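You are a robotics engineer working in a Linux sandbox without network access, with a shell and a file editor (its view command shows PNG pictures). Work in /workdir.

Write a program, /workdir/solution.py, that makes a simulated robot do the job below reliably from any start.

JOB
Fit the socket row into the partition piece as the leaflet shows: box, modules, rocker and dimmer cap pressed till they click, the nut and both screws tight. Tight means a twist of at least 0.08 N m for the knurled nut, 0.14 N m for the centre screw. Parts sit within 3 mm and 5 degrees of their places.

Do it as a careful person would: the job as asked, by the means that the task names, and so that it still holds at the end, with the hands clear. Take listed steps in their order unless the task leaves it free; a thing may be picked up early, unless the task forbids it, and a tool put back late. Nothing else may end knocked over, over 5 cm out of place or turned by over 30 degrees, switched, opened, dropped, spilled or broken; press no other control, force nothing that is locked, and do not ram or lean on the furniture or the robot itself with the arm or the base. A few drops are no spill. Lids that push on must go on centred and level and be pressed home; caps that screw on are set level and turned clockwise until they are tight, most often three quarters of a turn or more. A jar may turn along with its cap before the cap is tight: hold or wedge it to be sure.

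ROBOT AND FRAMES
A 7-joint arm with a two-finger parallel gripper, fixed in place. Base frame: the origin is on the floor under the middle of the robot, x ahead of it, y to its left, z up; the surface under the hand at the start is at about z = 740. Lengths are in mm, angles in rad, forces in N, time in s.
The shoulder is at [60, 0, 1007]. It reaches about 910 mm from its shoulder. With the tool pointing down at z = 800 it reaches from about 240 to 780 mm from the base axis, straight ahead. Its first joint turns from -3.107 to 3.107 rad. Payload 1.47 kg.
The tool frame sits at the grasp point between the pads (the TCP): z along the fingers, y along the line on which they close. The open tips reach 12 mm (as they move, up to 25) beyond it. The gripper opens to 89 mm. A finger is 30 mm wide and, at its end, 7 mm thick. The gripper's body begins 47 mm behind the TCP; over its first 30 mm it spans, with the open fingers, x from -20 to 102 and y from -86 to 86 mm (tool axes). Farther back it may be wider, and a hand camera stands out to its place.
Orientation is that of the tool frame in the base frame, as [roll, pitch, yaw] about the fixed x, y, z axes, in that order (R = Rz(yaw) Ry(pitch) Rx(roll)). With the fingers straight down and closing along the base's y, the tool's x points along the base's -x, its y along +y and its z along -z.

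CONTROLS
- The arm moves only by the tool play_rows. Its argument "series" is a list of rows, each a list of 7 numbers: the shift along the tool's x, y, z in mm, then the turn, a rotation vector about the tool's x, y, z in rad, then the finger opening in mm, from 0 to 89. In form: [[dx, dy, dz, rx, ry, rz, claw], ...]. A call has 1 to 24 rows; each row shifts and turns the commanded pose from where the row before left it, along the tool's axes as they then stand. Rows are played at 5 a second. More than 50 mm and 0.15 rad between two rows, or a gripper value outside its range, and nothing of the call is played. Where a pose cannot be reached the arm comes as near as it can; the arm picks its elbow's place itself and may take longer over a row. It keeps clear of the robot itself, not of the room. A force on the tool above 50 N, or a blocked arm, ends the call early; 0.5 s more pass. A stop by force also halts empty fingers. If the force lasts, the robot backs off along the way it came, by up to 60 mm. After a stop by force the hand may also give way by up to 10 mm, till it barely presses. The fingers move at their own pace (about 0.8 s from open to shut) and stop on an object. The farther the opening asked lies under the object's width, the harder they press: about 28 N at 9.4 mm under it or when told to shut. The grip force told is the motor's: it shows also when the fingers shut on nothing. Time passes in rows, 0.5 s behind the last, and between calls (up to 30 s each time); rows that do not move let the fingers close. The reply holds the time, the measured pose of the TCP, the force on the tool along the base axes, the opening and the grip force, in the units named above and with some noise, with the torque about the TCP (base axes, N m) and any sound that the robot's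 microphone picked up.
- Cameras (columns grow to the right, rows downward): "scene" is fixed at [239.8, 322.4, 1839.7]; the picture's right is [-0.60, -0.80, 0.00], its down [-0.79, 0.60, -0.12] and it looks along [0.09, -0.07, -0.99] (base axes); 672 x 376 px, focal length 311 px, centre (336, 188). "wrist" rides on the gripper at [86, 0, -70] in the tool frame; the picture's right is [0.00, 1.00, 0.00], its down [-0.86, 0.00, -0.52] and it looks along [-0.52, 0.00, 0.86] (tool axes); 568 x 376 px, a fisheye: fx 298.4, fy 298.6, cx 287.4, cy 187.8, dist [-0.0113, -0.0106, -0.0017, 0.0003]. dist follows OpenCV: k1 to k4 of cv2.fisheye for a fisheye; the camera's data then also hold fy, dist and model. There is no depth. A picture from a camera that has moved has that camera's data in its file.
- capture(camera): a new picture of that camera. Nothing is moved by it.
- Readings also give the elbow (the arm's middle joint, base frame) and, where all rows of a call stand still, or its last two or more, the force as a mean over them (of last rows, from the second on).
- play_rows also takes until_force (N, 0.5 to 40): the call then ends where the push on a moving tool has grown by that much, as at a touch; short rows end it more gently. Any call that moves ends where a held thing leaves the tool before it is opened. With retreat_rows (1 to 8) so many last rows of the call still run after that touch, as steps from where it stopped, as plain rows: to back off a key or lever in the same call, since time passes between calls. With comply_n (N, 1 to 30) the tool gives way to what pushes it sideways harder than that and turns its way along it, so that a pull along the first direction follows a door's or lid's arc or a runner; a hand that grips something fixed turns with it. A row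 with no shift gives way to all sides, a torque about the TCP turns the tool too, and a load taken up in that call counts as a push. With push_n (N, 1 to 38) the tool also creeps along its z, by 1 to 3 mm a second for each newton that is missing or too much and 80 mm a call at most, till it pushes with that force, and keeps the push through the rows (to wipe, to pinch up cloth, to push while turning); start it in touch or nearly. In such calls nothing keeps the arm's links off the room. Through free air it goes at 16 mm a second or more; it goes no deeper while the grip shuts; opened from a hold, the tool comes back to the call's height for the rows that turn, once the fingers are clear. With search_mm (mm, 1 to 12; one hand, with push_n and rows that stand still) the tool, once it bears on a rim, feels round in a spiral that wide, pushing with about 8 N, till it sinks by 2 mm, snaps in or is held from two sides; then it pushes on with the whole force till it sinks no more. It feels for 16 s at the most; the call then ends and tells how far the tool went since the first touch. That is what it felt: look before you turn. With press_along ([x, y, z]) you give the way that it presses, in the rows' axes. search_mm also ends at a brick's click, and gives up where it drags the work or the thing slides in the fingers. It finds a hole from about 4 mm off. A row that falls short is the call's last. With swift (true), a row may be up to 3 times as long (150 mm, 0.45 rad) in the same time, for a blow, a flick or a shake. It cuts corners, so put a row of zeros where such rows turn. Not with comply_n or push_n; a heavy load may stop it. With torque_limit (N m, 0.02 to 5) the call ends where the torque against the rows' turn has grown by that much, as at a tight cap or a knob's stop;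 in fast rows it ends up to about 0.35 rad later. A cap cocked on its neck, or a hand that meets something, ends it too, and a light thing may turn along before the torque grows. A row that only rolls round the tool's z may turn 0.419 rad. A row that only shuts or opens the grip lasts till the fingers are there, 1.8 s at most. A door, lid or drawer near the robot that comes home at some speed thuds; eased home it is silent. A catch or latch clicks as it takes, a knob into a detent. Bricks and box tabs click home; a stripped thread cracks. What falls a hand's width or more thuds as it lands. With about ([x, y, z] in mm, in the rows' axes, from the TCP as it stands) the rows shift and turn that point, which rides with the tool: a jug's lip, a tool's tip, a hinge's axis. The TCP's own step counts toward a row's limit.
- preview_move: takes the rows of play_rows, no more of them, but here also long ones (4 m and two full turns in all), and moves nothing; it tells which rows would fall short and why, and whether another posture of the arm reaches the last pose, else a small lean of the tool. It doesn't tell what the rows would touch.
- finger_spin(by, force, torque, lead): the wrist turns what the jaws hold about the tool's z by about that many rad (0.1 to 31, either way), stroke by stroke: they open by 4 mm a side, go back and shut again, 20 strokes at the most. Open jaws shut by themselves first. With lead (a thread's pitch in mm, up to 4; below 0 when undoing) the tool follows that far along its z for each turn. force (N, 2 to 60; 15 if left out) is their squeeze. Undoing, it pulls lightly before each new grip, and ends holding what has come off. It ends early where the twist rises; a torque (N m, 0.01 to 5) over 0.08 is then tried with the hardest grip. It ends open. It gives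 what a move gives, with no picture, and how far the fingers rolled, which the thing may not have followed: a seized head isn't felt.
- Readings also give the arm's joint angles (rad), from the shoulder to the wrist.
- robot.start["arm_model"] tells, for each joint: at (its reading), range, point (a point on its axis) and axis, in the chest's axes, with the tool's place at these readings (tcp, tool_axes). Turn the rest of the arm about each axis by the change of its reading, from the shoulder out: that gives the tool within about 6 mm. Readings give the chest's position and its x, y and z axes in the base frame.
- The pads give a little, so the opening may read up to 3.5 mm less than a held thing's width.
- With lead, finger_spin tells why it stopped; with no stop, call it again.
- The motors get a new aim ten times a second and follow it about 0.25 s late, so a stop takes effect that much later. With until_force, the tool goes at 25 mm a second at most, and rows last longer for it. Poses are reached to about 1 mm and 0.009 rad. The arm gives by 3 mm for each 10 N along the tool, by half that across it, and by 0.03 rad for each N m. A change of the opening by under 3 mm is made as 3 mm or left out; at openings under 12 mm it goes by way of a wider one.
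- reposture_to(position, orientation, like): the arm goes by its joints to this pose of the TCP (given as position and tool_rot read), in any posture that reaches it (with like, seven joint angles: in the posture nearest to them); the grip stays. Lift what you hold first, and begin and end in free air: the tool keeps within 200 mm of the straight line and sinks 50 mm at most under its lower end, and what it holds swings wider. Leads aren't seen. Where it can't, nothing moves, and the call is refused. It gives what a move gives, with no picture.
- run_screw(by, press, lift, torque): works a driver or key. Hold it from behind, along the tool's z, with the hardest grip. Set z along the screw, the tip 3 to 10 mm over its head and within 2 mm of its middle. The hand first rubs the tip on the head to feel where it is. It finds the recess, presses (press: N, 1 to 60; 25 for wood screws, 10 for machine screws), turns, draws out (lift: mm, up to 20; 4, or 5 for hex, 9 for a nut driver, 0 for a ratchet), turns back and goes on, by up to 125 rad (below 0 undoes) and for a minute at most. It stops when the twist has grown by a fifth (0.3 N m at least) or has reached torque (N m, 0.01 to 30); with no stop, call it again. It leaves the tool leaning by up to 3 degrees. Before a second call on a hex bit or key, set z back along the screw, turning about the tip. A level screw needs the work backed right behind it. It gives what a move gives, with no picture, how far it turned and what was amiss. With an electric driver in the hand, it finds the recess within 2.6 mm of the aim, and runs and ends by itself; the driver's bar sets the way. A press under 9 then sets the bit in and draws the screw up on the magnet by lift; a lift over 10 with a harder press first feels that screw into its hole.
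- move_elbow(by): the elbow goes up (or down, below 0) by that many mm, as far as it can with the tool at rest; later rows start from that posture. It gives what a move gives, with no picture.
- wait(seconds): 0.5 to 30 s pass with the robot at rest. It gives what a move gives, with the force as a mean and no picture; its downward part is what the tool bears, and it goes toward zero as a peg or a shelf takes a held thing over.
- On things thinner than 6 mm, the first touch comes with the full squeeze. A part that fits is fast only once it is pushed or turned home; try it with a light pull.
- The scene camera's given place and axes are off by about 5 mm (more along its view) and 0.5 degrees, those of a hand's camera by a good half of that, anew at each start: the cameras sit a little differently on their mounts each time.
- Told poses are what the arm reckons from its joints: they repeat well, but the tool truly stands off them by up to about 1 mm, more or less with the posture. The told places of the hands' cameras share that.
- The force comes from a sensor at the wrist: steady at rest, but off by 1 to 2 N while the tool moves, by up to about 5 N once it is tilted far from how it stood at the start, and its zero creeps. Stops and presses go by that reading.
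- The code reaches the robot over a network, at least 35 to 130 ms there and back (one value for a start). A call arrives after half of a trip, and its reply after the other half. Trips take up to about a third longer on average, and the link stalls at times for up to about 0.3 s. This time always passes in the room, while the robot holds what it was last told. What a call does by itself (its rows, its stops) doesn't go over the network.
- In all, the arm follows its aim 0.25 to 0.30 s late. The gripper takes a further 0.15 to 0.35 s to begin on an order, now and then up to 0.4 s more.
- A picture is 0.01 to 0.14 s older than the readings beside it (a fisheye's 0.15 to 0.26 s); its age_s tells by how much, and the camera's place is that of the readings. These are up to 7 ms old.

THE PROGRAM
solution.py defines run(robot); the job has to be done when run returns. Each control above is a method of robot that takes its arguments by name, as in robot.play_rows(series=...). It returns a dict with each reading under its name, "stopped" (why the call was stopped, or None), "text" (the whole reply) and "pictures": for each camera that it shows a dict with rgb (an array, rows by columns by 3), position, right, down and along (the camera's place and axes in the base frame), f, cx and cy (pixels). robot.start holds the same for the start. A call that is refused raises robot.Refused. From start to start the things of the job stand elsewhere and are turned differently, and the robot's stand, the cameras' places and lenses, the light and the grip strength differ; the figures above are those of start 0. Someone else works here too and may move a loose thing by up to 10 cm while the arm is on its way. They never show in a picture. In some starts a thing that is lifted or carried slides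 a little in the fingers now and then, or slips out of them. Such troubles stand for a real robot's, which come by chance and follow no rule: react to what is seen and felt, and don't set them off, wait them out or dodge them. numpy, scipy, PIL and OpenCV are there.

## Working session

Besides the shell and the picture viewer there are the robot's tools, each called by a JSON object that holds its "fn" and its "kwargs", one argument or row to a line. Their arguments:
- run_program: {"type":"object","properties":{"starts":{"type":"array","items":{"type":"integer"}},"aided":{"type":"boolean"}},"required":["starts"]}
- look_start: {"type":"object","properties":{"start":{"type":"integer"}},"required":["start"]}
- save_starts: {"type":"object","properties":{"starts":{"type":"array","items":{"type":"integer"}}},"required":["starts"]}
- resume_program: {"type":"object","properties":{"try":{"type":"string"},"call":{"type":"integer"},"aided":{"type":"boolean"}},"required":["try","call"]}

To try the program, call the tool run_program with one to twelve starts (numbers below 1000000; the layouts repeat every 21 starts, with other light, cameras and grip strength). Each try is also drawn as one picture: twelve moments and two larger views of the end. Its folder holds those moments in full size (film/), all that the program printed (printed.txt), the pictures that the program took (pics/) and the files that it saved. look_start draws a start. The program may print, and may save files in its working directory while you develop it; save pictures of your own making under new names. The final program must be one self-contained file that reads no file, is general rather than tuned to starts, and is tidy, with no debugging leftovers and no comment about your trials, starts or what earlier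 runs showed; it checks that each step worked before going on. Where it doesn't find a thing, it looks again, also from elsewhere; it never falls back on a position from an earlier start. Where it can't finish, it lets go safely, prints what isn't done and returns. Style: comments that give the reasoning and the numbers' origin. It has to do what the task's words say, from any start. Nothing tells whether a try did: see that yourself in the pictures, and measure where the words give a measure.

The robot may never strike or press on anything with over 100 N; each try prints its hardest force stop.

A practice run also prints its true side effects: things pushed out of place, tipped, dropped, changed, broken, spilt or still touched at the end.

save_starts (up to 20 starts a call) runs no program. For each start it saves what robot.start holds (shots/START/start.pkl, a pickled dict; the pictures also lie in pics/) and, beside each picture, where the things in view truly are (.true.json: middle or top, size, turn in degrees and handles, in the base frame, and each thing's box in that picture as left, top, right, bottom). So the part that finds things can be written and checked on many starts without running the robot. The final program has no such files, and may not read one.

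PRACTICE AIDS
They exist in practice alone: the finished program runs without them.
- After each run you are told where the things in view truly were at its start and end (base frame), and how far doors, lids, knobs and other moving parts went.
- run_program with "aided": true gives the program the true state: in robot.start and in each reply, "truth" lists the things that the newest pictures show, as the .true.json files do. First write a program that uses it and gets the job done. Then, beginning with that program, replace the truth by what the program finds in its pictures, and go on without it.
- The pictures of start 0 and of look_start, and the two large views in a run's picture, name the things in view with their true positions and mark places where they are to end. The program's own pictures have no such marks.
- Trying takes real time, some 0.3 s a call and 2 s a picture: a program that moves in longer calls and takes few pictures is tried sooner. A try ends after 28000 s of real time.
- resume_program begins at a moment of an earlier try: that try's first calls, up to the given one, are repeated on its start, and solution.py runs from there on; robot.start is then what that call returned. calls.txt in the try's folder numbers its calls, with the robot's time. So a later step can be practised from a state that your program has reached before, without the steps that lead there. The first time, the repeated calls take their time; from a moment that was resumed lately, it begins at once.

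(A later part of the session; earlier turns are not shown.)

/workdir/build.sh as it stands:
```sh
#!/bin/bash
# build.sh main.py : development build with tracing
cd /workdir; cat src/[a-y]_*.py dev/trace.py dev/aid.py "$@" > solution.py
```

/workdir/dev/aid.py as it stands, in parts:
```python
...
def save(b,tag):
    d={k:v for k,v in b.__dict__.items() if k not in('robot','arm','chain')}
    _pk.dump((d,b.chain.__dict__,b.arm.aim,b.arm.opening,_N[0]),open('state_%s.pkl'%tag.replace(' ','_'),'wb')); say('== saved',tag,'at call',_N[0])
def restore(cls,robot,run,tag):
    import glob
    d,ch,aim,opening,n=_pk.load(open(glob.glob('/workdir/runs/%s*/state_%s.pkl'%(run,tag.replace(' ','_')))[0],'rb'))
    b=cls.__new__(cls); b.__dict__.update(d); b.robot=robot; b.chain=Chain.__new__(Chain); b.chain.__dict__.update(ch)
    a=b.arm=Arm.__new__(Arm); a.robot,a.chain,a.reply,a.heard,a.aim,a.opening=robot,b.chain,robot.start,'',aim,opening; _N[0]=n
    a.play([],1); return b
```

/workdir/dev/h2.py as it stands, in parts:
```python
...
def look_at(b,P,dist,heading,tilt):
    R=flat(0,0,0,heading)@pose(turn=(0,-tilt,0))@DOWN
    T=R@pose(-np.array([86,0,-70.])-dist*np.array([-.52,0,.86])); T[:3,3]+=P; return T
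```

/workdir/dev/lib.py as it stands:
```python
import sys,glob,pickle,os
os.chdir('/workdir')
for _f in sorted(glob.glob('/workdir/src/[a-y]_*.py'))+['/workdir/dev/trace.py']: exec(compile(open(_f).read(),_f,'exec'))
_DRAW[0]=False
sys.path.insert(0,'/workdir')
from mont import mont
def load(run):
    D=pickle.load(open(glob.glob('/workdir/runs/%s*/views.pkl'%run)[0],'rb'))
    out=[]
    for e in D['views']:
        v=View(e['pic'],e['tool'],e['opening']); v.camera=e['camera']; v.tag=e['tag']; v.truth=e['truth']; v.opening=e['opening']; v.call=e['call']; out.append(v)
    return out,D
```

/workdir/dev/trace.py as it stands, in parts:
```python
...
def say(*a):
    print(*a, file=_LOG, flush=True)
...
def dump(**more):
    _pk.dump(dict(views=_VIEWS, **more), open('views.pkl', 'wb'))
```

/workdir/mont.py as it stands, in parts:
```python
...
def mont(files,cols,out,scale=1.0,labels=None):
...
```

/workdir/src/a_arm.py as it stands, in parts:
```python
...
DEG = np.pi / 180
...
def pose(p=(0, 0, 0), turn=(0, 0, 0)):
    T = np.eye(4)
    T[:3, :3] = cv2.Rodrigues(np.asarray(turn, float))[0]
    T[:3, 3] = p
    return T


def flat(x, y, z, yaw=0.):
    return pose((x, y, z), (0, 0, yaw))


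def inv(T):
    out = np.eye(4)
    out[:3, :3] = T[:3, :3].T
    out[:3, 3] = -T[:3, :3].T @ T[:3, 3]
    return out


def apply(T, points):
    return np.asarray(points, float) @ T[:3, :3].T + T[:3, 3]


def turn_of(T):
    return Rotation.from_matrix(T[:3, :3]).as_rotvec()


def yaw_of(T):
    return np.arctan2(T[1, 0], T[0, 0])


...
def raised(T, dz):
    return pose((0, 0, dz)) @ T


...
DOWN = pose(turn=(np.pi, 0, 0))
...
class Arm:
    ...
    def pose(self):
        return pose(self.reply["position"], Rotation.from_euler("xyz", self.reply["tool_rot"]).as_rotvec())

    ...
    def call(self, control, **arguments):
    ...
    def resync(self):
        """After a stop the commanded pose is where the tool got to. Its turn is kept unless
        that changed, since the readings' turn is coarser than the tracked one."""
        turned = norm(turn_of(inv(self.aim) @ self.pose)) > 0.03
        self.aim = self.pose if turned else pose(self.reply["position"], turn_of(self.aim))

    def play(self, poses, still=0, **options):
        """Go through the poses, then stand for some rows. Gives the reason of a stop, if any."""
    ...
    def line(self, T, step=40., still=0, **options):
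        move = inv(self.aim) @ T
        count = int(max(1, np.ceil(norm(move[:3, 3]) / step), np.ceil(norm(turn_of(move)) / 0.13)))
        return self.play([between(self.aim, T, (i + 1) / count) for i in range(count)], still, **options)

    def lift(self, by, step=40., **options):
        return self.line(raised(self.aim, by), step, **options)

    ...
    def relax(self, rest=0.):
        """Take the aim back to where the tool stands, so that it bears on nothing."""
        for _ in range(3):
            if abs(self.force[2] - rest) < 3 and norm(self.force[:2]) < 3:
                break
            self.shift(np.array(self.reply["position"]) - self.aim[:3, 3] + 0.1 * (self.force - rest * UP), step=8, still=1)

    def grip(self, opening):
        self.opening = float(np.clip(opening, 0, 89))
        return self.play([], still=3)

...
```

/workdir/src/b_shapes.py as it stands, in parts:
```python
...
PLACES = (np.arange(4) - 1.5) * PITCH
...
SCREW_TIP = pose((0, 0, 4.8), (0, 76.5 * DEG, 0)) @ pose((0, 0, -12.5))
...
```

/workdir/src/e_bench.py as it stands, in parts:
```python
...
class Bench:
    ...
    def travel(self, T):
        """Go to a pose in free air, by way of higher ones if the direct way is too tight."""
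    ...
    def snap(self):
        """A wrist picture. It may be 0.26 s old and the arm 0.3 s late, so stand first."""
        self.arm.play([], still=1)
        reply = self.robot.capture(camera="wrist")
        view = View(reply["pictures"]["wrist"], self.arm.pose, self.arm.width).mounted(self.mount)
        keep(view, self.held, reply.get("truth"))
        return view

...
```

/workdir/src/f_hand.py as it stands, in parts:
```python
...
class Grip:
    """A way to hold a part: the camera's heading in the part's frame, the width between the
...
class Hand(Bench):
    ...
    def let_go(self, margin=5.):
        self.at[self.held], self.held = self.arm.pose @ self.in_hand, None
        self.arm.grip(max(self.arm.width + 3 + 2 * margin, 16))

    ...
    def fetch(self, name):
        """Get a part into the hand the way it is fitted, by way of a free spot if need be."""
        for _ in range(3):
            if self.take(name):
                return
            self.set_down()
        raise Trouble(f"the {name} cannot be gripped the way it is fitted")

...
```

```bash
cd /workdir; cut -c1-200 runs/026*/trace.txt | grep -E '^(stop|  r |width|==)|stopped in.*[a-z]$' | tail -75; cd dev; python -c "
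from meas import *
Vs,D=load('026')
for k,v in enumerate(Vs): print(k,v.tag,[(t['centre'],t['tilt']) for t in v.truth if 'centre screw' in t['name']])"
```

```text
stop (1.2, 0) [0.22 0.35 0.19]
  r 0.7 [ 0.31  0.26 -1.1 ] [0.1 2.1 3.6]
  r 1.1 [ 0.51  0.36 -1.1 ] [0.2 3.5 3.8]
  r 1.5 [ 0.47  0.   -0.87] [1.7 1.8 3.8]
  r 1.1 [ 0.31  0.24 -1.1 ] [-0.2  2.2  3.6]
  r 1.9 [ 0.35  0.   -0.71] [1.8 2.  2.7]
  r 1.5 [ 0.32  0.16 -0.83] [0.8 3.7 2.4]
  r 2.3 [ 0.43  0.09 -0.63] [1.2 3.3 2.9]
  r 1.1 [ 0.52  0.19 -0.73] [0.  3.9 2.8]
stop (0, 1.2) [ 0.51  0.98 -0.18]
  r 0.7 [-0.09  1.18 -0.68] [-1.4  0.1  3.8]
  r 1.1 [ 0.11  1.17 -0.58] [-0.7  0.1  4. ]
  r 1.5 [-0.25  0.62 -1.39] [0.7 0.2 0.5]
  r 1.1 [-0.38  1.15 -2.41] [-1.2  0.2  4. ]
  r 1.9 [ 0.28  1.74 -2.07] [-0.2  0.1  1.4]
  r 1.5 [-0.32  1.19 -2.27] [-1.3  0.1  3.8]
  r 2.3 [-0.32  0.31 -2.17] [0.5 0.4 0.5]
  r 1.1 [ 0.08  1.21 -2.37] [-0.5 -0.3  1.7]
stop (-1.2, 0) [-1.89 -0.08  0.85]
  r 0.7 [-0.63  0.62  0.58] [-0.2  0.6  3.3]
  r 1.1 [-1.43 -0.07  0.48] [ 0.9 -0.2  3.2]
  r 1.5 [-0.63  0.97  0.68] [ 1.1 -0.1  3.1]
  r 1.1 [-1.13 -0.44  0.48] [0.9 0.  3.1]
  r 1.9 [-1.33  0.06  0.78] [ 1.1 -0.2  3.3]
  r 1.5 [-1.43  0.26  0.88] [0.9 0.2 3. ]
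  r 2.3 [-1.09 -0.32  0.75] [-0.2 -0.4  1.2]
  r 1.1 [-1.09  0.07  0.85] [-0.1  0.1  1. ]
stop (0, -1.2) [-0.98 -0.86  0.55]
  r 0.7 [ 0.12 -1.21  0.55] [0.2 0.4 1. ]
  r 1.1 [ 0.17 -0.81  0.48] [ 1.1 -0.2  3.2]
  r 1.5 [-0.28 -1.23  0.45] [0.3 0.1 0.9]
  r 1.1 [ 0.22 -1.32  0.45] [0.4 0.1 0.7]
  r 1.9 [-0.08 -1.69  0.45] [0.2 0.3 0.9]
  r 1.5 [ 0.02 -0.84  0.45] [ 0.5 -0.1  0.5]
  r 2.3 [ 0.11 -0.33 -0.25] [ 2.1 -0.2  0.3]
  r 1.1 [ 0.07 -0.76 -2.24] [ 2.4 -0.4  3.2]
stop (1, 1) [-0.13  0.75 -0.72]
  r 0.7 [ 0.02  0.93 -2.91] [0.2 2.4 1.5]
  r 1.1 [ 0.47  0.91 -3.34] [0.  2.6 2.3]
  r 1.5 [ 0.47  0.93 -3.64] [0.  2.  2.7]
  r 1.1 [ 0.45  1.09 -4.01] [-2.7  2.7  4.3]
  r 1.9 [ 0.46  1.04 -3.84] [0.  2.4 2.5]
  r 1.5 [ 0.46  1.06 -3.84] [-0.4  2.7  2.8]
  r 2.3 [ 0.21  0.8  -4.28] [-2.   2.5  2.5]
  r 1.1 [ 0.15  0.66 -4.81] [-2.5  3.1  2.5]
stop (0, 0) [-0.32  0.11 -3.07]
  r 0.7 [ 0.25  0.26 -4.91] [0.5 2.  1.8]
== saved screw 2 at call 410
width 9.2
stop (1.2, 0) [ 0.91  0.06 -6.95]
stop (0, 1.2) [-0.39  1.21 -0.15]
  r 0.7 [-0.04  1.67 -0.12] [ 0.9 -0.2  3.4]
  r 1.1 [ 0.86  1.47 -0.62] [0.9 0.2 3. ]
  r 1.5 [ 0.02  1.29 -0.48] [-1.3 -1.3  3.6]
  r 1.1 [ 0.06  1.23 -0.52] [-0.2 -0.3  3.5]
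  r 1.9 [-0.49  0.81 -1.95] [ 0.2 -0.4  0.7]
  r 1.5 [ 0.21  0.61 -4.85] [-0.5  0.   1.2]
stop (-1.2, 0) [-1.59  0.71 -0.35]
  r 0.7 [-1.49  0.38 -0.35] [-0.7  0.6  3.3]
  r 1.1 [-1.19 -0.3  -0.55] [0.  0.  1.2]
  r 1.5 [-0.59 -0.17 -1.85] [ 0.5 -0.7  0. ]
  r 1.1 [-0.68  0.58 -3.38] [ 1.  -2.3  2.9]
  r 1.9 [-0.83  0.45 -3.42] [ 0.3 -2.3  2.8]
  r 1.5 [-0.77 -0.01 -3.38] [-1.1 -2.1  3.5]
  r 2.3 [-0.83  0.4  -3.42] [ 1.2 -2.9  0.5]
  r 1.1 [-0.77  0.18 -3.38] [ 0.7 -2.8  3.1]
stop (0, -1.2) [-0.68 -2.09 -0.75]
  r 0.7 [ 0.22 -0.95 -4.65] [ 1.2 -0.6  0.2]
stop (1, 1) [ 0.31  0.81 -0.45]
  r 0.7 [ 0.95  1.51 -3.59] [-0.5  0.4  0.4]
  r 1.1 [ 1.55  0.21 -6.29] [-0.8  0.3  0.2]
stop (0, 0) [-1.19  0.81 -0.65]
  r 0.7 [ 0.41 -0.25 -3.45] [0.1 0.4 0.3]
  r 1.1 [ 0.67  0.32 -7.12] [ 1.2 -1.9  3.1]
== saved screw 1 at call 481
0 None [([272.0, -234.0, 744.0], 76), ([511.0, -360.0, 744.0], 76)]
1 screw 2 [([272.0, -234.0, 744.0], 76), ([510.0, -361.0, 834.0], 77)]
2 screw 2 [([272.0, -234.0, 744.0], 76), ([495.0, -73.0, 876.0], 2)]
3 screw 2 [([272.0, -234.0, 744.0], 76), ([495.0, -74.0, 825.0], 2)]
4 screw 2 [([272.0, -234.0, 744.0], 76), ([496.0, -73.0, 823.0], 2)]
5 screw 2 [([272.0, -234.0, 744.0], 76), ([495.0, -72.0, 826.0], 2)]
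6 screw 2 [([272.0, -234.0, 744.0], 76), ([494.0, -73.0, 824.0], 2)]
7 screw 2 [([272.0, -234.0, 744.0], 76), ([495.0, -74.0, 821.0], 2)]
8 screw 2 [([272.0, -234.0, 744.0], 76), ([495.0, -74.0, 821.0], 1)]
9 None [([272.0, -234.0, 744.0], 76), ([495.0, -74.0, 819.0], 0)]
10 None [([495.0, -74.0, 819.0], 0)]
11 None [([272.0, -234.0, 744.0], 76), ([495.0, -74.0, 819.0], 0)]
12 screw 1 [([272.0, -234.0, 834.0], 76), ([495.0, -74.0, 819.0], 0)]
13 screw 1 [([495.0, -2.0, 877.0], 0), ([495.0, -74.0, 819.0], 0)]
14 screw 1 [([495.0, -3.0, 820.0], 0), ([495.0, -74.0, 819.0], 0)]
15 screw 1 [([496.0, -3.0, 822.0], 0), ([495.0, -74.0, 819.0], 0)]
16 screw 1 [([495.0, -2.0, 823.0], 1), ([495.0, -74.0, 819.0], 0)]
17 screw 1 [([494.0, -3.0, 822.0], 1), ([495.0, -74.0, 819.0], 0)]
18 screw 1 [([495.0, -4.0, 821.0], 1), ([495.0, -74.0, 819.0], 0)]
19 screw 1 [([495.0, -3.0, 820.0], 0), ([495.0, -74.0, 819.0], 0)]
20 None [([495.0, -3.0, 819.0], 0), ([495.0, -74.0, 819.0], 0)]
21 None [([495.0, -3.0, 819.0], 0), ([495.0, -74.0, 819.0], 0)]
```

```bash
cd /workdir; cat > dev/t5.py <<'E'
def run(robot):
  try:
    b=restore(Hand,robot,'023_start31','data cover'); arm=b.arm; P=b.at['partition']
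    for i,n in ((1,'screw 2'),(0,'screw 1')):
        b.fetch(n); say('width',arm.width)
        hole=P@flat(PLACES[i],0,79,0)
        T=hole@inv(SCREW_TIP)@inv(b.in_hand)
        tipat=lambda: (inv(hole)@arm.pose@b.in_hand@SCREW_TIP)[:3,3]
        b.travel(raised(T,50)); b.snap()
        for d in [(1.2,0),(0,1.2),(-1.2,0),(0,-1.2),(1,1),(-1.5,-1.5),(-1,1),(0,0)]:
            G=pose(P[:3,:3]@(*d,0))@T
            arm.line(raised(G,4),until_force=6)
            for k in range(4):
                arm.line(raised(G,-9),step=1,until_force=4); say('stop',d,tipat())
                if tipat()[2]<-4.3: break
                arm.play([],2,push_n=10,search_mm=3,press_along=[float(v) for v in -arm.aim[2,:3]]); arm.resync(); say('  r',tipat(),arm.force,arm.reply['time_s'],arm.reply['stopped'][:50])
                if tipat()[2]<-4.3: break
                arm.line(raised(G,tipat()[2]+1.2),step=1)
            b.snap()
            if d!=(0,0): arm.lift(14,step=3)
        b.let_go(3); b.snap(); arm.lift(40)
        b.travel(look_at(b,hole[:3,3],150,0,15*DEG)); b.snap()
        save(b,n)
  finally: dump()
E
./build.sh dev/h2.py dev/t5.py
```

```text
(no output)
```

{"fn": "resume_program", "kwargs": {
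  "try": "023_start31",
  "call": 316,
  "aided": true
}}

```text
start 31: the program crashed; ended at 630 s after 37 calls; force stops 0; side effects: sk frame is still touched; sk screw1 is still touched; picture: runs/027_start31/film.png
truly, at the start (base frame, mm): four-way frame middle [453.0, 127.0, 746.0], turned -2.0 degrees; socket cover middle [322.0, 221.0, 747.0], turned 102.0 degrees; data cover middle [551.0, 238.0, 747.0], turned -102.0 degrees; dimmer cover middle [418.0, 247.0, 744.0], turned -87.0 degrees; cavity box middle [355.0, -136.0, 765.0], turned -87.0 degrees; power module middle [395.0, -350.0, 759.0], turned 32.0 degrees; data module middle [317.0, -460.0, 759.0], turned -98.0 degrees; switch module middle [425.0, -489.0, 759.0], turned -104.0 degrees; dimmer module middle [662.0, -453.0, 770.0], turned -43.0 degrees; switch rocker middle [666.0, 162.0, 747.0], turned 110.0 degrees; knurled nut middle [509.0, -477.0, 744.0], turned 117.0 degrees; dimmer cap middle [617.0, -158.0, 751.0], turned 140.0 degrees; centre screw middle [272.0, -234.0, 744.0], turned 106.0 degrees; centre screw middle [511.0, -360.0, 744.0], turned -137.0 degrees; socket row leaflet middle [785.0, -146.0, 873.0], turned -95.0 degrees
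truly, at the end (base frame, mm): four-way frame middle [495.0, -111.0, 809.0], turned 90.0 degrees; socket cover middle [495.0, -4.0, 818.0], turned 90.0 degrees; data cover middle [495.0, -75.0, 817.0], turned -90.0 degrees; switch module middle [495.0, -145.0, 797.0], turned -90.0 degrees; dimmer module middle [495.0, -216.0, 808.0], turned -90.0 degrees; switch rocker middle [666.0, 162.0, 747.0], turned 110.0 degrees; knurled nut middle [509.0, -477.0, 744.0], turned 117.0 degrees; dimmer cap middle [617.0, -158.0, 751.0], turned 140.0 degrees; centre screw middle [272.0, -234.0, 744.0], turned 106.0 degrees; socket row leaflet middle [785.0, -146.0, 873.0], turned -95.0 degrees; cross screwdriver middle [393.0, 312.0, 755.0], turned 1.0 degrees; electric cross screwdriver middle [595.0, 329.0, 899.0], turned 0.0 degrees; tool block middle [595.0, 330.0, 775.0], turned 0.0 degrees
truly, parts that move: electric cross screwdriver shaft turns from 0 (shut) to 360 (open) degrees: -0 at the start, -0 to -0 on the way, -0 at the end
Traceback (most recent call last):
  File "solution.py", line 984, in run
    arm.play([],2,push_n=10,search_mm=3,press_along=[float(v) for v in -arm.aim[2,:3]]); arm.resync(); say('  r',tipat(),arm.force,arm.reply['time_s'],arm.reply['stopped'][:50])
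                                                                                                                                                       ~~~~~~~~~~~~~~~~~~~~^^^^^
TypeError: 'NoneType' object is not subscriptable
```

```bash
cd /workdir; cut -c1-200 runs/027*/trace.txt | grep -E '^(stop|  r |width|==)' | tail -75; cd dev; python -c "
from meas import *
Vs,D=load('027')
print([[(t['centre'],t['tilt']) for t in v.truth if 'centre screw' in t['name']] for v in Vs[-3:]],[[t['tilt'] for t in v.truth if 'centre screw' in t['name']] for v in Vs])"
```

```text
width 8.8
stop (1.2, 0) [ 1.57 -0.07  1.26]
  r [-0.97  0.24 -6.01] [0.5 0.1 1.4] 580.8 stopped in row 2: it sank and bears again, or is h
stop (0, 1.2) [-0.45  1.09 -1.99]
  r [-0.85  0.4  -6.01] [-0.1  0.8  0.9] 594.1 stopped in row 2: it sank and bears again, or is h
stop (-1.2, 0) [-2.14 -0.04 -2.21]
  r [-1.44  0.07 -5.98] [0.2 1.3 0.6] 607.0 stopped in row 2: it sank and bears again, or is h
stop (0, -1.2) [-0.33 -1.55 -0.78]
[[([272.0, -234.0, 744.0], 76), ([495.0, -74.0, 820.0], 0)], [([272.0, -234.0, 744.0], 76), ([495.0, -75.0, 820.0], 0)], [([272.0, -234.0, 744.0], 76), ([495.0, -74.0, 819.0], 1)]] [[76, 76], [76, 77], [76, 1], [76, 0], [76, 0], [76, 1]]
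```

```bash
cd /workdir; cut -c1-420 runs/027*/trace.txt | tail -8; sed -i "s/arm.reply\['stopped'\]\[:50\]/str(arm.reply['stopped'])[18:70]/" dev/t5.py; ./build.sh dev/h2.py dev/t5.py
```

```text
  r [-1.44  0.07 -5.98] [0.2 1.3 0.6] 607.0 stopped in row 2: it sank and bears again, or is h
  #348 rows1  t 607.9 [495.1, -53.9, 841.5] F [0.0, 1.0, 0.2] w 8.8 28.5 j3 -0.02 
  #349 capture 5 screw 2
  #350 rows5  t 609.6 [496.0, -53.9, 855.7] F [0.0, 0.4, 0.3] w 0.0 22.7 j3 -0.02 stopped in row 5: the held thing left the tool; the commanded pose is now the measured one
  #351 rows1 {'until_force': 6} t 610.4 [493.5, -55.6, 850.9] F [0.4, 0.3, 0.3] w 0.0 23.3 j3 -0.02 
  #352 rows14 {'until_force': 4} t 612.7 [493.5, -55.1, 846.7] F [0.4, 0.4, 1.1] w 0.0 22.1 j3 -0.02 stopped in row 8: FORCE
stop (0, -1.2) [-0.33 -1.55 -0.78]
  #353 rows2 {'push_n': 10, 'search_mm': 3, 'press_along': [-0.9723699203976764, -5.551115123125783e-17, 0.2334453638559057]} t 629.9 [489.3, -55.5, 846.4] F [1.3, 0.3, 7.9] w 0.0 22.8 j3 -0.03  | the tool went since the first touch: [-4.1, -0.4, -0.1]
```

{"fn": "resume_program", "kwargs": {
  "try": "023_start31",
  "call": 316,
  "aided": true
}}

```text
start 31: the program ran to its end; ended at 827 s after 138 calls; force stops 0; side effects: none; picture: runs/028_start31/film.png
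truly, at the start (base frame, mm): four-way frame middle [453.0, 127.0, 746.0], turned -2.0 degrees; socket cover middle [322.0, 221.0, 747.0], turned 102.0 degrees; data cover middle [551.0, 238.0, 747.0], turned -102.0 degrees; dimmer cover middle [418.0, 247.0, 744.0], turned -87.0 degrees; cavity box middle [355.0, -136.0, 765.0], turned -87.0 degrees; power module middle [395.0, -350.0, 759.0], turned 32.0 degrees; data module middle [317.0, -460.0, 759.0], turned -98.0 degrees; switch module middle [425.0, -489.0, 759.0], turned -104.0 degrees; dimmer module middle [662.0, -453.0, 770.0], turned -43.0 degrees; switch rocker middle [666.0, 162.0, 747.0], turned 110.0 degrees; knurled nut middle [509.0, -477.0, 744.0], turned 117.0 degrees; dimmer cap middle [617.0, -158.0, 751.0], turned 140.0 degrees; centre screw middle [272.0, -234.0, 744.0], turned 106.0 degrees; centre screw middle [511.0, -360.0, 744.0], turned -137.0 degrees; socket row leaflet middle [785.0, -146.0, 873.0], turned -95.0 degrees
truly, at the end (base frame, mm): four-way frame middle [495.0, -110.0, 809.0], turned 90.0 degrees; socket cover middle [495.0, -3.0, 817.0], turned 90.0 degrees; data cover middle [495.0, -74.0, 817.0], turned -90.0 degrees; dimmer cover middle [418.0, 247.0, 744.0], turned -87.0 degrees; switch module middle [495.0, -146.0, 797.0], turned -90.0 degrees; dimmer module middle [495.0, -217.0, 808.0], turned -90.0 degrees; switch rocker middle [666.0, 162.0, 747.0], turned 110.0 degrees; knurled nut middle [509.0, -477.0, 744.0], turned 117.0 degrees; dimmer cap middle [617.0, -158.0, 751.0], turned 140.0 degrees; centre screw middle [495.0, -3.0, 819.0], turned 93.0 degrees; centre screw middle [495.0, -74.0, 819.0], turned 77.0 degrees; socket row leaflet middle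 [785.0, -146.0, 873.0], turned -95.0 degrees; cross screwdriver middle [393.0, 312.0, 755.0], turned 1.0 degrees; electric cross screwdriver middle [595.0, 329.0, 899.0], turned 0.0 degrees; tool block middle [595.0, 330.0, 775.0], turned 0.0 degrees; cover screw middle [462.0, 405.0, 755.0], turned -90.0 degrees
truly, parts that move: electric cross screwdriver shaft turns from 0 (shut) to 360 (open) degrees: -0 at the start, -0 to -0 on the way, -0 at the end; way bar (green end pushed in: it drives in; red: o slides from -5 (shut) to 5 (open) mm: 5 at the start, 5 to 5 on the way, 5 at the end
```

```bash
cd /workdir; cut -c1-200 runs/028*/trace.txt | grep -E '^(stop|  r |width|==)' | tail -75; cd dev; python -c "
from meas import *
Vs,D=load('028')
print([[(t['centre'],t['tilt']) for t in v.truth if 'centre screw' in t['name']] for v in Vs[-1:]],[[t['tilt'] for t in v.truth if 'centre screw' in t['name']] for v in Vs])"
```

```text
width 8.8
stop (1.2, 0) [ 1.57 -0.24  1.16]
  r [-0.25  0.3  -6.24] [0.4 0.3 1.2] 582.5 it sank and bears again, or is held from two sides; 
stop (0, 1.2) [-0.68  0.01 -6.25]
stop (-1.2, 0) [-1.95  1.02 -2.24]
  r [-0.64  0.35 -6.25] [0.5 0.8 1.1] 605.7 it sank and bears again, or is held from two sides; 
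stop (0, -1.2) [-0.98 -0.59 -2.21]
  r [-0.85  0.41 -5.79] [0.7 0.4 0.5] 618.5 it sank and bears again, or is held from two sides; 
stop (1, 1) [0.81 1.14 0.85]
  r [-1.59  0.06 -5.73] [0.7 0.7 1.8] 631.7 it sank and bears again, or is held from two sides; 
stop (-1.5, -1.5) [-1.88 -1.13 -1.93]
  r [-2.43  0.24 -5.16] [0.5 0.6 0.8] 645.1 it sank and bears again, or is held from two sides; 
stop (-1, 1) [-0.54  1.87 -0.76]
  r [-3.17  9.45 -5.29] [11.5 -2.6  6.8] 667.9 
stop (0, 0) [-0.87 -0.61 -0.66]
  r [-1.96 -6.01 -1.04] [ 0.6  0.2 10. ] 690.7 
stop (0, 0) [-1.21 -3.33 -0.74]
  r [ -2.32 -10.5   -5.79] [-0.4  4.1 14.5] 711.1 
== saved screw 2 at call 389
width 9.2
stop (1.2, 0) [ 0.86 -0.09 -6.99]
stop (0, 1.2) [-0.75  1.75 -0.29]
  r [ 0.43  0.2  -6.98] [0.2 0.  1.2] 761.3 it sank and bears again, or is held from two sides; 
stop (-1.2, 0) [-1.28  0.48 -0.38]
  r [-0.09 -0.2  -6.54] [ 0.4 -0.8  1.7] 774.2 it sank and bears again, or is held from two sides; 
stop (0, -1.2) [ 0.16  0.01 -6.4 ]
stop (1, 1) [-0.13 -0.28 -6.22]
stop (-1.5, -1.5) [-0.33 -0.08 -6.42]
stop (-1, 1) [-2.03  0.   -2.12]
  r [-0.18  0.01 -6.22] [0.7 0.1 1.2] 809.5 it sank and bears again, or is held from two sides; 
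stop (0, 0) [-0.33  0.04 -6.12]
== saved screw 1 at call 454
[[([495.0, -3.0, 819.0], 0), ([495.0, -74.0, 819.0], 0)]] [[76, 76], [76, 77], [76, 1], [76, 0], [76, 0], [76, 1], [76, 1], [76, 1], [76, 0], [76], [76], [76], [76, 0], [76, 0], [76, 0], [0, 0], [0, 0], [0, 0], [0, 0], [0, 0], [1, 0], [0, 0], [0, 0], [0, 0], [0, 0], [0, 0]]
```

```bash
cd /workdir
cat > dev/t6.py <<'E'
def run(robot):
  try:
    b=restore(Hand,robot,'028_start31','screw 1'); arm=b.arm; P=b.at['partition']; D=b.at['driver']; arm.grip(89)
    for h,t in ((0,35),(60,30)):
        b.travel(look_at(b,apply(D,(0,0,170)),230,yaw_of(P)+(90+h)*DEG,t*DEG)); b.snap()
    T=D@flat(0,0,202,np.pi/2)@DOWN
    b.travel(raised(T,62)); b.snap()
    arm.line(T,step=6,until_force=6); arm.grip(0); say('width',arm.width); b.snap()
    b.held,b.in_hand='driver',inv(T)@D; del b.at['driver']
    arm.line(raised(T,80),step=10); say('weight',arm.force); b.snap()
    tipat=lambda H: (inv(H)@arm.pose@b.in_hand)[:3,3]+(0,0,6)
    for i in (0,1):
        H=P@flat(PLACES[i],0,86.7)
        G=H@pose((0,0,-6))@inv(b.in_hand)
        b.travel(raised(G,40)); b.snap()
        arm.line(raised(G,6),step=4,until_force=4); b.snap(); say('tip',tipat(H)); save(b,'over %d'%i)
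        arm.call('run_screw',by=60,press=12,lift=4,torque=0.3); say(arm.reply['text']); arm.resync(); say('tip',tipat(H)); b.snap()
        arm.lift(40); b.snap()
  finally: dump()
E
./build.sh dev/h2.py dev/t6.py
```

```text
(no output)
```

{"fn": "resume_program", "kwargs": {
  "try": "028_start31",
  "call": 454,
  "aided": true
}}

```text
start 31: the program ran to its end; ended at 988 s after 45 calls; force stops 0; side effects: fitting rack power is still touched; picture: runs/029_start31/film.png
truly, at the start (base frame, mm): four-way frame middle [453.0, 127.0, 746.0], turned -2.0 degrees; socket cover middle [322.0, 221.0, 747.0], turned 102.0 degrees; data cover middle [551.0, 238.0, 747.0], turned -102.0 degrees; dimmer cover middle [418.0, 247.0, 744.0], turned -87.0 degrees; cavity box middle [355.0, -136.0, 765.0], turned -87.0 degrees; power module middle [395.0, -350.0, 759.0], turned 32.0 degrees; data module middle [317.0, -460.0, 759.0], turned -98.0 degrees; switch module middle [425.0, -489.0, 759.0], turned -104.0 degrees; dimmer module middle [662.0, -453.0, 770.0], turned -43.0 degrees; switch rocker middle [666.0, 162.0, 747.0], turned 110.0 degrees; knurled nut middle [509.0, -477.0, 744.0], turned 117.0 degrees; dimmer cap middle [617.0, -158.0, 751.0], turned 140.0 degrees; centre screw middle [272.0, -234.0, 744.0], turned 106.0 degrees; centre screw middle [511.0, -360.0, 744.0], turned -137.0 degrees; socket row leaflet middle [785.0, -146.0, 873.0], turned -95.0 degrees
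truly, at the end (base frame, mm): four-way frame middle [494.0, -110.0, 809.0], turned 90.0 degrees; socket cover middle [495.0, -3.0, 817.0], turned 90.0 degrees; data cover middle [495.0, -75.0, 817.0], turned -90.0 degrees; dimmer cover middle [418.0, 247.0, 744.0], turned -87.0 degrees; switch module middle [495.0, -146.0, 797.0], turned -90.0 degrees; dimmer module middle [495.0, -217.0, 808.0], turned -90.0 degrees; switch rocker middle [666.0, 162.0, 747.0], turned 110.0 degrees; knurled nut middle [509.0, -477.0, 744.0], turned 117.0 degrees; dimmer cap middle [617.0, -158.0, 751.0], turned 140.0 degrees; centre screw middle [495.0, -3.0, 816.0], turned 90.0 degrees; electric cross screwdriver middle [521.0, -74.0, 1010.0], turned 0.0 degrees; way bar (green end pushed in: it drives in; red: o middle [522.0, -79.0, 959.0], slid to 5.0 (shut -5.0, open 5.0); electric cross screwdriver shaft middle [523.0, -74.0, 906.0], turned to -6265.7 degrees (shut 0.0, open 360.0); socket row leaflet middle [785.0, -146.0, 873.0], turned -95.0 degrees
truly, parts that move: electric cross screwdriver shaft turns from 0 (shut) to 360 (open) degrees: -0 at the start, -6265.7 to -0 on the way, -6265.7 at the end; way bar (green end pushed in: it drives in; red: o slides from -5 (shut) to 5 (open) mm: 5 at the start, 5 to 5 on the way, 5 at the end
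```

```bash
cd /workdir; cut -c1-500 runs/029*/trace.txt | grep -v 'capture\|rows1  t\|^chest\|^elbow\|^joint' | tail -55; cd dev; python -c "
from meas import *
Vs,D=load('029')
for v in Vs: print([(t['name'][-8:],t['centre'],t.get('tilt')) for t in v.truth if 'centre screw' in t['name'] or 'electric' in t['name']])
mont([np.ascontiguousarray(v.data['rgb'][...,::-1]) for v in Vs[:9]],3,'v/a.png')"
```

```text
  #456 rows3  t 830.4 [472.5, -2.4, 873.7] F [0.0, 0.3, 0.4] w 88.8 0.1 j3 -0.02 
  #457 reposture_to  t 832.5 [391.1, 223.5, 1120.1] F [0.0, 0.1, 0.1] w 88.8 0.0 j3 0.00 
  #458 reposture_to  t 834.4 [548.6, 329.6, 1033.8] F [0.2, 0.1, 0.5] w 88.8 0.0 j3 0.10 
  #461 reposture_to  t 838.4 [577.1, 298.9, 1037.3] F [-0.2, 0.3, 0.0] w 88.8 0.1 j3 0.13 
  #464 reposture_to  t 841.8 [594.3, 328.7, 1003.8] F [0.3, 0.0, 0.1] w 88.8 0.2 j3 -0.01 
  #467 rows11 {'until_force': 6} t 845.8 [594.4, 328.4, 942.1] F [-0.1, 0.2, 0.4] w 88.8 0.1 j3 -0.01 
  #468 rows3  t 848.0 [594.5, 328.5, 942.4] F [-0.1, 0.3, 0.4] w 42.0 27.7 j3 -0.01 
width 42.0
  #471 rows8  t 851.2 [595.0, 328.6, 1022.2] F [-0.1, 0.0, -3.0] w 42.0 28.1 j3 -0.01 
weight [-0.1  0.  -3. ]
  #474 reposture_to  t 854.0 [494.3, -3.1, 1061.2] F [0.2, 0.0, -2.9] w 42.0 27.9 j3 -0.02 
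  #477 rows9 {'until_force': 4} t 857.4 [495.1, -2.4, 1028.1] F [-0.1, 0.2, -3.0] w 42.0 27.1 j3 -0.02 
tip [ 0.44 -0.44  5.9 ]
== saved over 0 at call 479
  #480 run_screw {'by': 60, 'press': 12, 'lift': 4, 'torque': 0.3} t 881.5 [495.7, -3.3, 1017.2] F [1.4, -0.6, -6.5] w 42.0 27.5 j3 -0.02 heard: click | turned: 0.0 | stopped: the twist has grown
time_s: 881.5
position: [495.7, -3.3, 1017.2]
tool_rot: [3.136, 0.005, 0.043]
contact_force: [1.4, -0.6, -6.5]
moment: [-0.04, -0.01, 0.45]
width: 42.0
grasp_force: 27.5
heard: click
turned: 0.0
stopped: the twist has grown
tip [ 2.09 -0.29 -5.3 ]
  #483 rows2  t 884.0 [482.7, -2.7, 1018.3] F [2.9, -1.0, -4.7] w 42.0 27.8 j3 -0.02 stops so far: 1 | stopped in row 2: the arm was blocked; the commanded pose is now the measured one
  #486 reposture_to  t 886.7 [459.4, -2.5, 1249.8] F [-0.1, 0.1, -2.8] w 42.0 27.7 j3 -0.02 stops so far: 1
  #487 reposture_to  t 888.5 [455.5, -65.3, 1248.9] F [-0.3, 0.3, -2.8] w 42.0 28.0 j3 -0.10 stops so far: 1
  #488 reposture_to  t 890.8 [494.8, -73.3, 1062.7] F [0.0, 0.1, -2.9] w 42.0 28.6 j3 -0.10 stops so far: 1
  #491 rows9 {'until_force': 4} t 894.2 [495.8, -73.2, 1028.4] F [-0.2, 0.3, -2.8] w 42.0 28.0 j3 -0.10 stops so far: 1
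tip [0.14 0.29 6.1 ]
== saved over 1 at call 493
  #494 run_screw {'by': 60, 'press': 12, 'lift': 4, 'torque': 0.3} t 984.2 [522.6, -74.4, 1015.7] F [0.3, 0.1, -3.2] w 42.0 28.0 j3 -0.10 stops so far: 1 | turned: 0.0 | stopped: the bit has found no recess
time_s: 984.2
position: [522.6, -74.4, 1015.7]
tool_rot: [-3.133, 0.136, -0.004]
contact_force: [0.3, 0.1, -3.2]
moment: [-0.03, 0.0, -0.02]
width: 42.0
grasp_force: 28.0
stops so far: 1
turned: 0.0
stopped: the bit has found no recess
tip [-0.83  0.52 -4.93]
[('re screw', [495.0, -3.0, 819.0], 0), ('re screw', [495.0, -74.0, 819.0], 0), ('ewdriver', [595.0, 329.0, 899.0], 0)]
[('ewdriver', [595.0, 329.0, 899.0], 0)]
[('re screw', [495.0, -3.0, 819.0], 0), ('re screw', [495.0, -74.0, 819.0], 0), ('ewdriver', [595.0, 329.0, 899.0], 0)]
[('re screw', [495.0, -3.0, 819.0], 0), ('re screw', [495.0, -74.0, 819.0], 0), ('ewdriver', [595.0, 329.0, 899.0], 1)]
[('re screw', [495.0, -3.0, 819.0], 0), ('re screw', [495.0, -74.0, 819.0], 0), ('ewdriver', [595.0, 329.0, 979.0], 0), ('er shaft', [595.0, 329.0, 875.0], None)]
[('re screw', [495.0, -3.0, 819.0], 0), ('re screw', [495.0, -74.0, 819.0], 0), ('ewdriver', [495.0, -3.0, 1019.0], 0), ('er shaft', [495.0, -3.0, 915.0], None)]
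[('re screw', [495.0, -3.0, 819.0], 0), ('re screw', [495.0, -74.0, 819.0], 0), ('ewdriver', [495.0, -3.0, 985.0], 0), ('er shaft', [495.0, -2.0, 881.0], None)]
[('re screw', [495.0, -4.0, 816.0], 1), ('re screw', [495.0, -74.0, 819.0], 0), ('ewdriver', [496.0, -4.0, 974.0], 0), ('er shaft', [495.0, -4.0, 870.0], None)]
[('re screw', [495.0, -4.0, 816.0], 0), ('re screw', [495.0, -74.0, 819.0], 0), ('ewdriver', [484.0, -3.0, 974.0], 4), ('er shaft', [492.0, -3.0, 870.0], None)]
[('re screw', [495.0, -3.0, 816.0], 0), ('ewdriver', [500.0, -74.0, 1018.0], 9), ('er shaft', [515.0, -75.0, 915.0], None)]
[('re screw', [495.0, -3.0, 816.0], 0), ('ewdriver', [500.0, -74.0, 984.0], 9), ('er shaft', [516.0, -75.0, 881.0], None)]
[('re screw', [495.0, -3.0, 816.0], 0), ('ewdriver', [521.0, -74.0, 970.0], 1), ('er shaft', [523.0, -75.0, 867.0], None)]
[('re screw', [495.0, -3.0, 816.0], 0), ('ewdriver', [521.0, -74.0, 1010.0], 1), ('er shaft', [523.0, -74.0, 906.0], None)]
```

View /workdir/v/a.png

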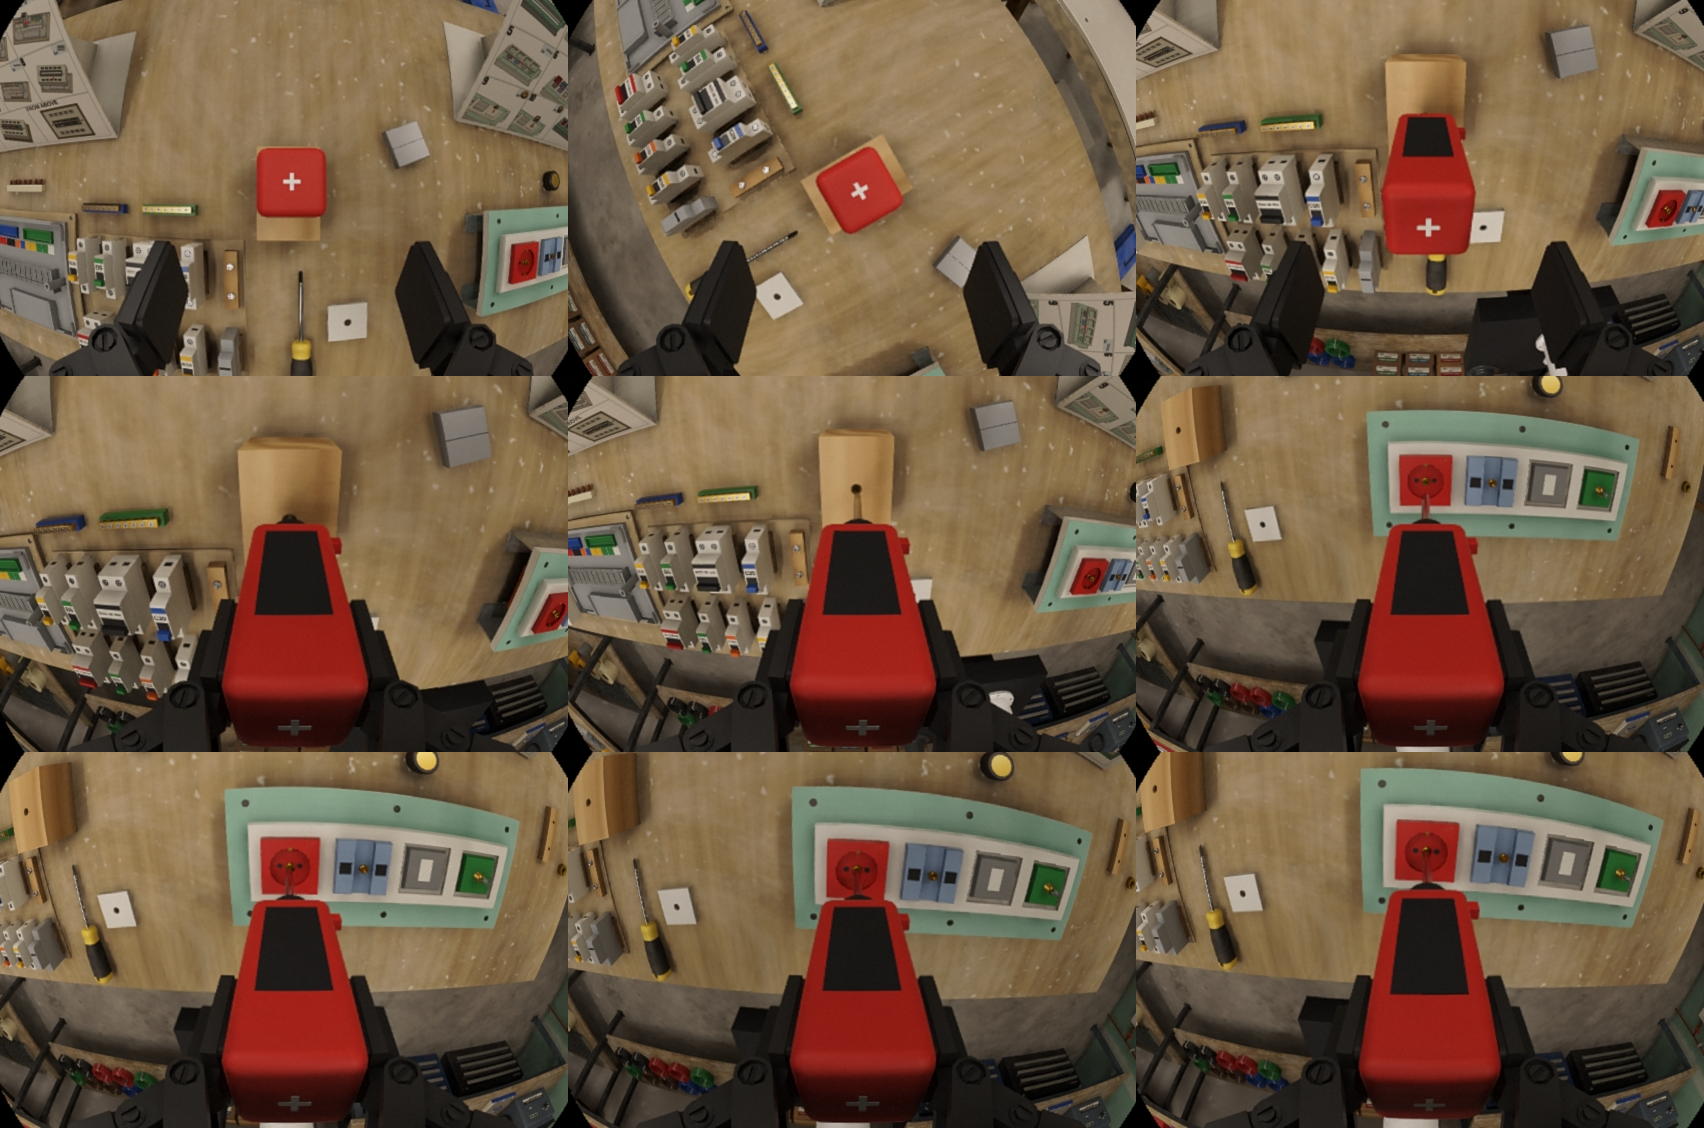

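```bash
cd /workdir; grep -n '#48[0-6]' runs/029*/trace.txt | cut -c1-260; sed -n '478,486p' runs/029*/calls.txt | cut -c1-300
```

```text
30:  #480 run_screw {'by': 60, 'press': 12, 'lift': 4, 'torque': 0.3} t 881.5 [495.7, -3.3, 1017.2] F [1.4, -0.6, -6.5] w 42.0 27.5 j3 -0.02 heard: click | turned: 0.0 | stopped: the twist has grown
46:  #481 rows1  t 882.4 [495.9, -3.4, 1017.3] F [0.7, -0.4, -5.7] w 42.0 27.8 j3 -0.02 
47:  #482 capture 7 driver
48:  #483 rows2  t 884.0 [482.7, -2.7, 1018.3] F [2.9, -1.0, -4.7] w 42.0 27.8 j3 -0.02 stops so far: 1 | stopped in row 2: the arm was blocked; the commanded pose is now the measured one
49:  #484 rows1  t 884.8 [482.6, -2.6, 1018.3] F [2.5, -1.0, -3.6] w 42.0 27.9 j3 -0.02  | stops so far: 1
50:  #485 capture 8 driver
51:  #486 reposture_to  t 886.7 [459.4, -2.5, 1249.8] F [-0.1, 0.1, -2.8] w 42.0 27.7 j3 -0.02 stops so far: 1
478 858.2 s play_rows
479 858.3 s capture
480 881.5 s run_screw
481 882.4 s play_rows
482 882.5 s capture
483 884.0 s play_rows
484 884.8 s play_rows
485 884.9 s capture
486 886.7 s reposture_to
```

```bash
cd /workdir
cat > dev/t6.py <<'E'
def run(robot):
  try:
    b=restore(Hand,robot,'028_start31','screw 1'); arm=b.arm; P=b.at['partition']; D=b.at['driver']; arm.grip(89)
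    T=D@flat(0,0,195,-np.pi/2)@pose(turn=(0,32*DEG,0))@DOWN@pose((0,0,-4))
    b.travel(raised(T,70)); b.snap()
    arm.line(T,step=6,until_force=6); b.snap(); arm.grip(0); say('width',arm.width,arm.force,arm.reply['moment']); b.snap()
    b.held,b.in_hand='driver',inv(arm.pose)@D; del b.at['driver']
    arm.line(raised(T,80),step=10); say('weight',arm.force,arm.reply['moment']); b.snap(); save(b,'driver')
    tipat=lambda H: (inv(H)@arm.pose@b.in_hand@pose((0,0,6)))[:3,3]
    def state(tag,H): say(tag,tipat(H),arm.force,arm.reply['moment'],'yaw %.1f'%(yaw_of(inv(H)@arm.pose@b.in_hand)/DEG),'click' in arm.heard)
    for i,d in ((0,(0,0)),(1,(1.5,0)),(1,(0,2.5)),(1,(-3,0))):
        H=P@flat(PLACES[i],0,86.7,np.pi)
        G=H@pose((*d,-6))@inv(b.in_hand)
        if d[1]==0 and d[0]>=0: b.travel(raised(G,30)); b.snap()
        arm.line(raised(G,4),step=4,until_force=4,still=1); state('over',H); arm.heard=''
        arm.line(raised(G,-8),step=1,until_force=3); state('touch',H); down=[float(v) for v in -arm.aim[2,:3]]
        for k in range(5):
            arm.play([],8,push_n=13,press_along=down); state(' push',H)
            if 'click' in arm.heard: break
        b.snap()
        arm.aim=pose(arm.pose[:3,3]-(arm.force+[0,0,3])*[0,0,.54],turn_of(arm.aim))
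        arm.relax(-3); state(' relaxed',H)
        for k in range(6):
            if abs(arm.reply['moment'][2])<0.05: break
            c=(arm.aim@b.in_hand)[:3,3]
            arm.line(pose(c,(0,0,0.08*arm.reply['moment'][2]))@pose(-c)@arm.aim,still=2); state(' unwound',H)
        arm.lift(15,step=1.5,until_force=5); state('lifted',H); b.snap()
  finally: dump()
E
./build.sh dev/h2.py dev/t6.py
```

```text
(no output)
```

{"fn": "resume_program", "kwargs": {
  "try": "028_start31",
  "call": 454,
  "aided": true
}}

```text
start 31: the program ran to its end; ended at 944 s after 81 calls; force stops 0; side effects: fitting rack power is still touched; picture: runs/030_start31/film.png
truly, at the start (base frame, mm): four-way frame middle [453.0, 127.0, 746.0], turned -2.0 degrees; socket cover middle [322.0, 221.0, 747.0], turned 102.0 degrees; data cover middle [551.0, 238.0, 747.0], turned -102.0 degrees; dimmer cover middle [418.0, 247.0, 744.0], turned -87.0 degrees; cavity box middle [355.0, -136.0, 765.0], turned -87.0 degrees; power module middle [395.0, -350.0, 759.0], turned 32.0 degrees; data module middle [317.0, -460.0, 759.0], turned -98.0 degrees; switch module middle [425.0, -489.0, 759.0], turned -104.0 degrees; dimmer module middle [662.0, -453.0, 770.0], turned -43.0 degrees; switch rocker middle [666.0, 162.0, 747.0], turned 110.0 degrees; knurled nut middle [509.0, -477.0, 744.0], turned 117.0 degrees; dimmer cap middle [617.0, -158.0, 751.0], turned 140.0 degrees; centre screw middle [272.0, -234.0, 744.0], turned 106.0 degrees; centre screw middle [511.0, -360.0, 744.0], turned -137.0 degrees; socket row leaflet middle [785.0, -146.0, 873.0], turned -95.0 degrees
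truly, at the end (base frame, mm): four-way frame middle [495.0, -110.0, 809.0], turned 90.0 degrees; socket cover middle [495.0, -4.0, 818.0], turned 90.0 degrees; data cover middle [495.0, -75.0, 817.0], turned -90.0 degrees; dimmer cover middle [418.0, 247.0, 744.0], turned -87.0 degrees; switch module middle [495.0, -146.0, 797.0], turned -90.0 degrees; dimmer module middle [495.0, -217.0, 808.0], turned -90.0 degrees; switch rocker middle [666.0, 162.0, 747.0], turned 110.0 degrees; knurled nut middle [509.0, -477.0, 744.0], turned 117.0 degrees; dimmer cap middle [617.0, -158.0, 751.0], turned 140.0 degrees; centre screw middle [495.0, -4.0, 816.0], turned 90.0 degrees; centre screw middle [495.0, -74.0, 816.0], turned 79.0 degrees; electric cross screwdriver middle [495.0, -77.0, 989.0], turned 180.0 degrees; way bar (green end pushed in: it drives in; red: o middle [496.0, -72.0, 939.0], slid to 5.0 (shut -5.0, open 5.0); electric cross screwdriver shaft middle [496.0, -77.0, 885.0], turned to -15018.1 degrees (shut 0.0, open 360.0); socket row leaflet middle [785.0, -146.0, 873.0], turned -95.0 degrees
truly, parts that move: way bar (green end pushed in: it drives in; red: o slides from -5 (shut) to 5 (open) mm: 5 at the start, 5 to 5 on the way, 5 at the end; electric cross screwdriver shaft turns from 0 (shut) to 360 (open) degrees: -0 at the start, -15018.1 to -0 on the way, -15018.1 at the end
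```

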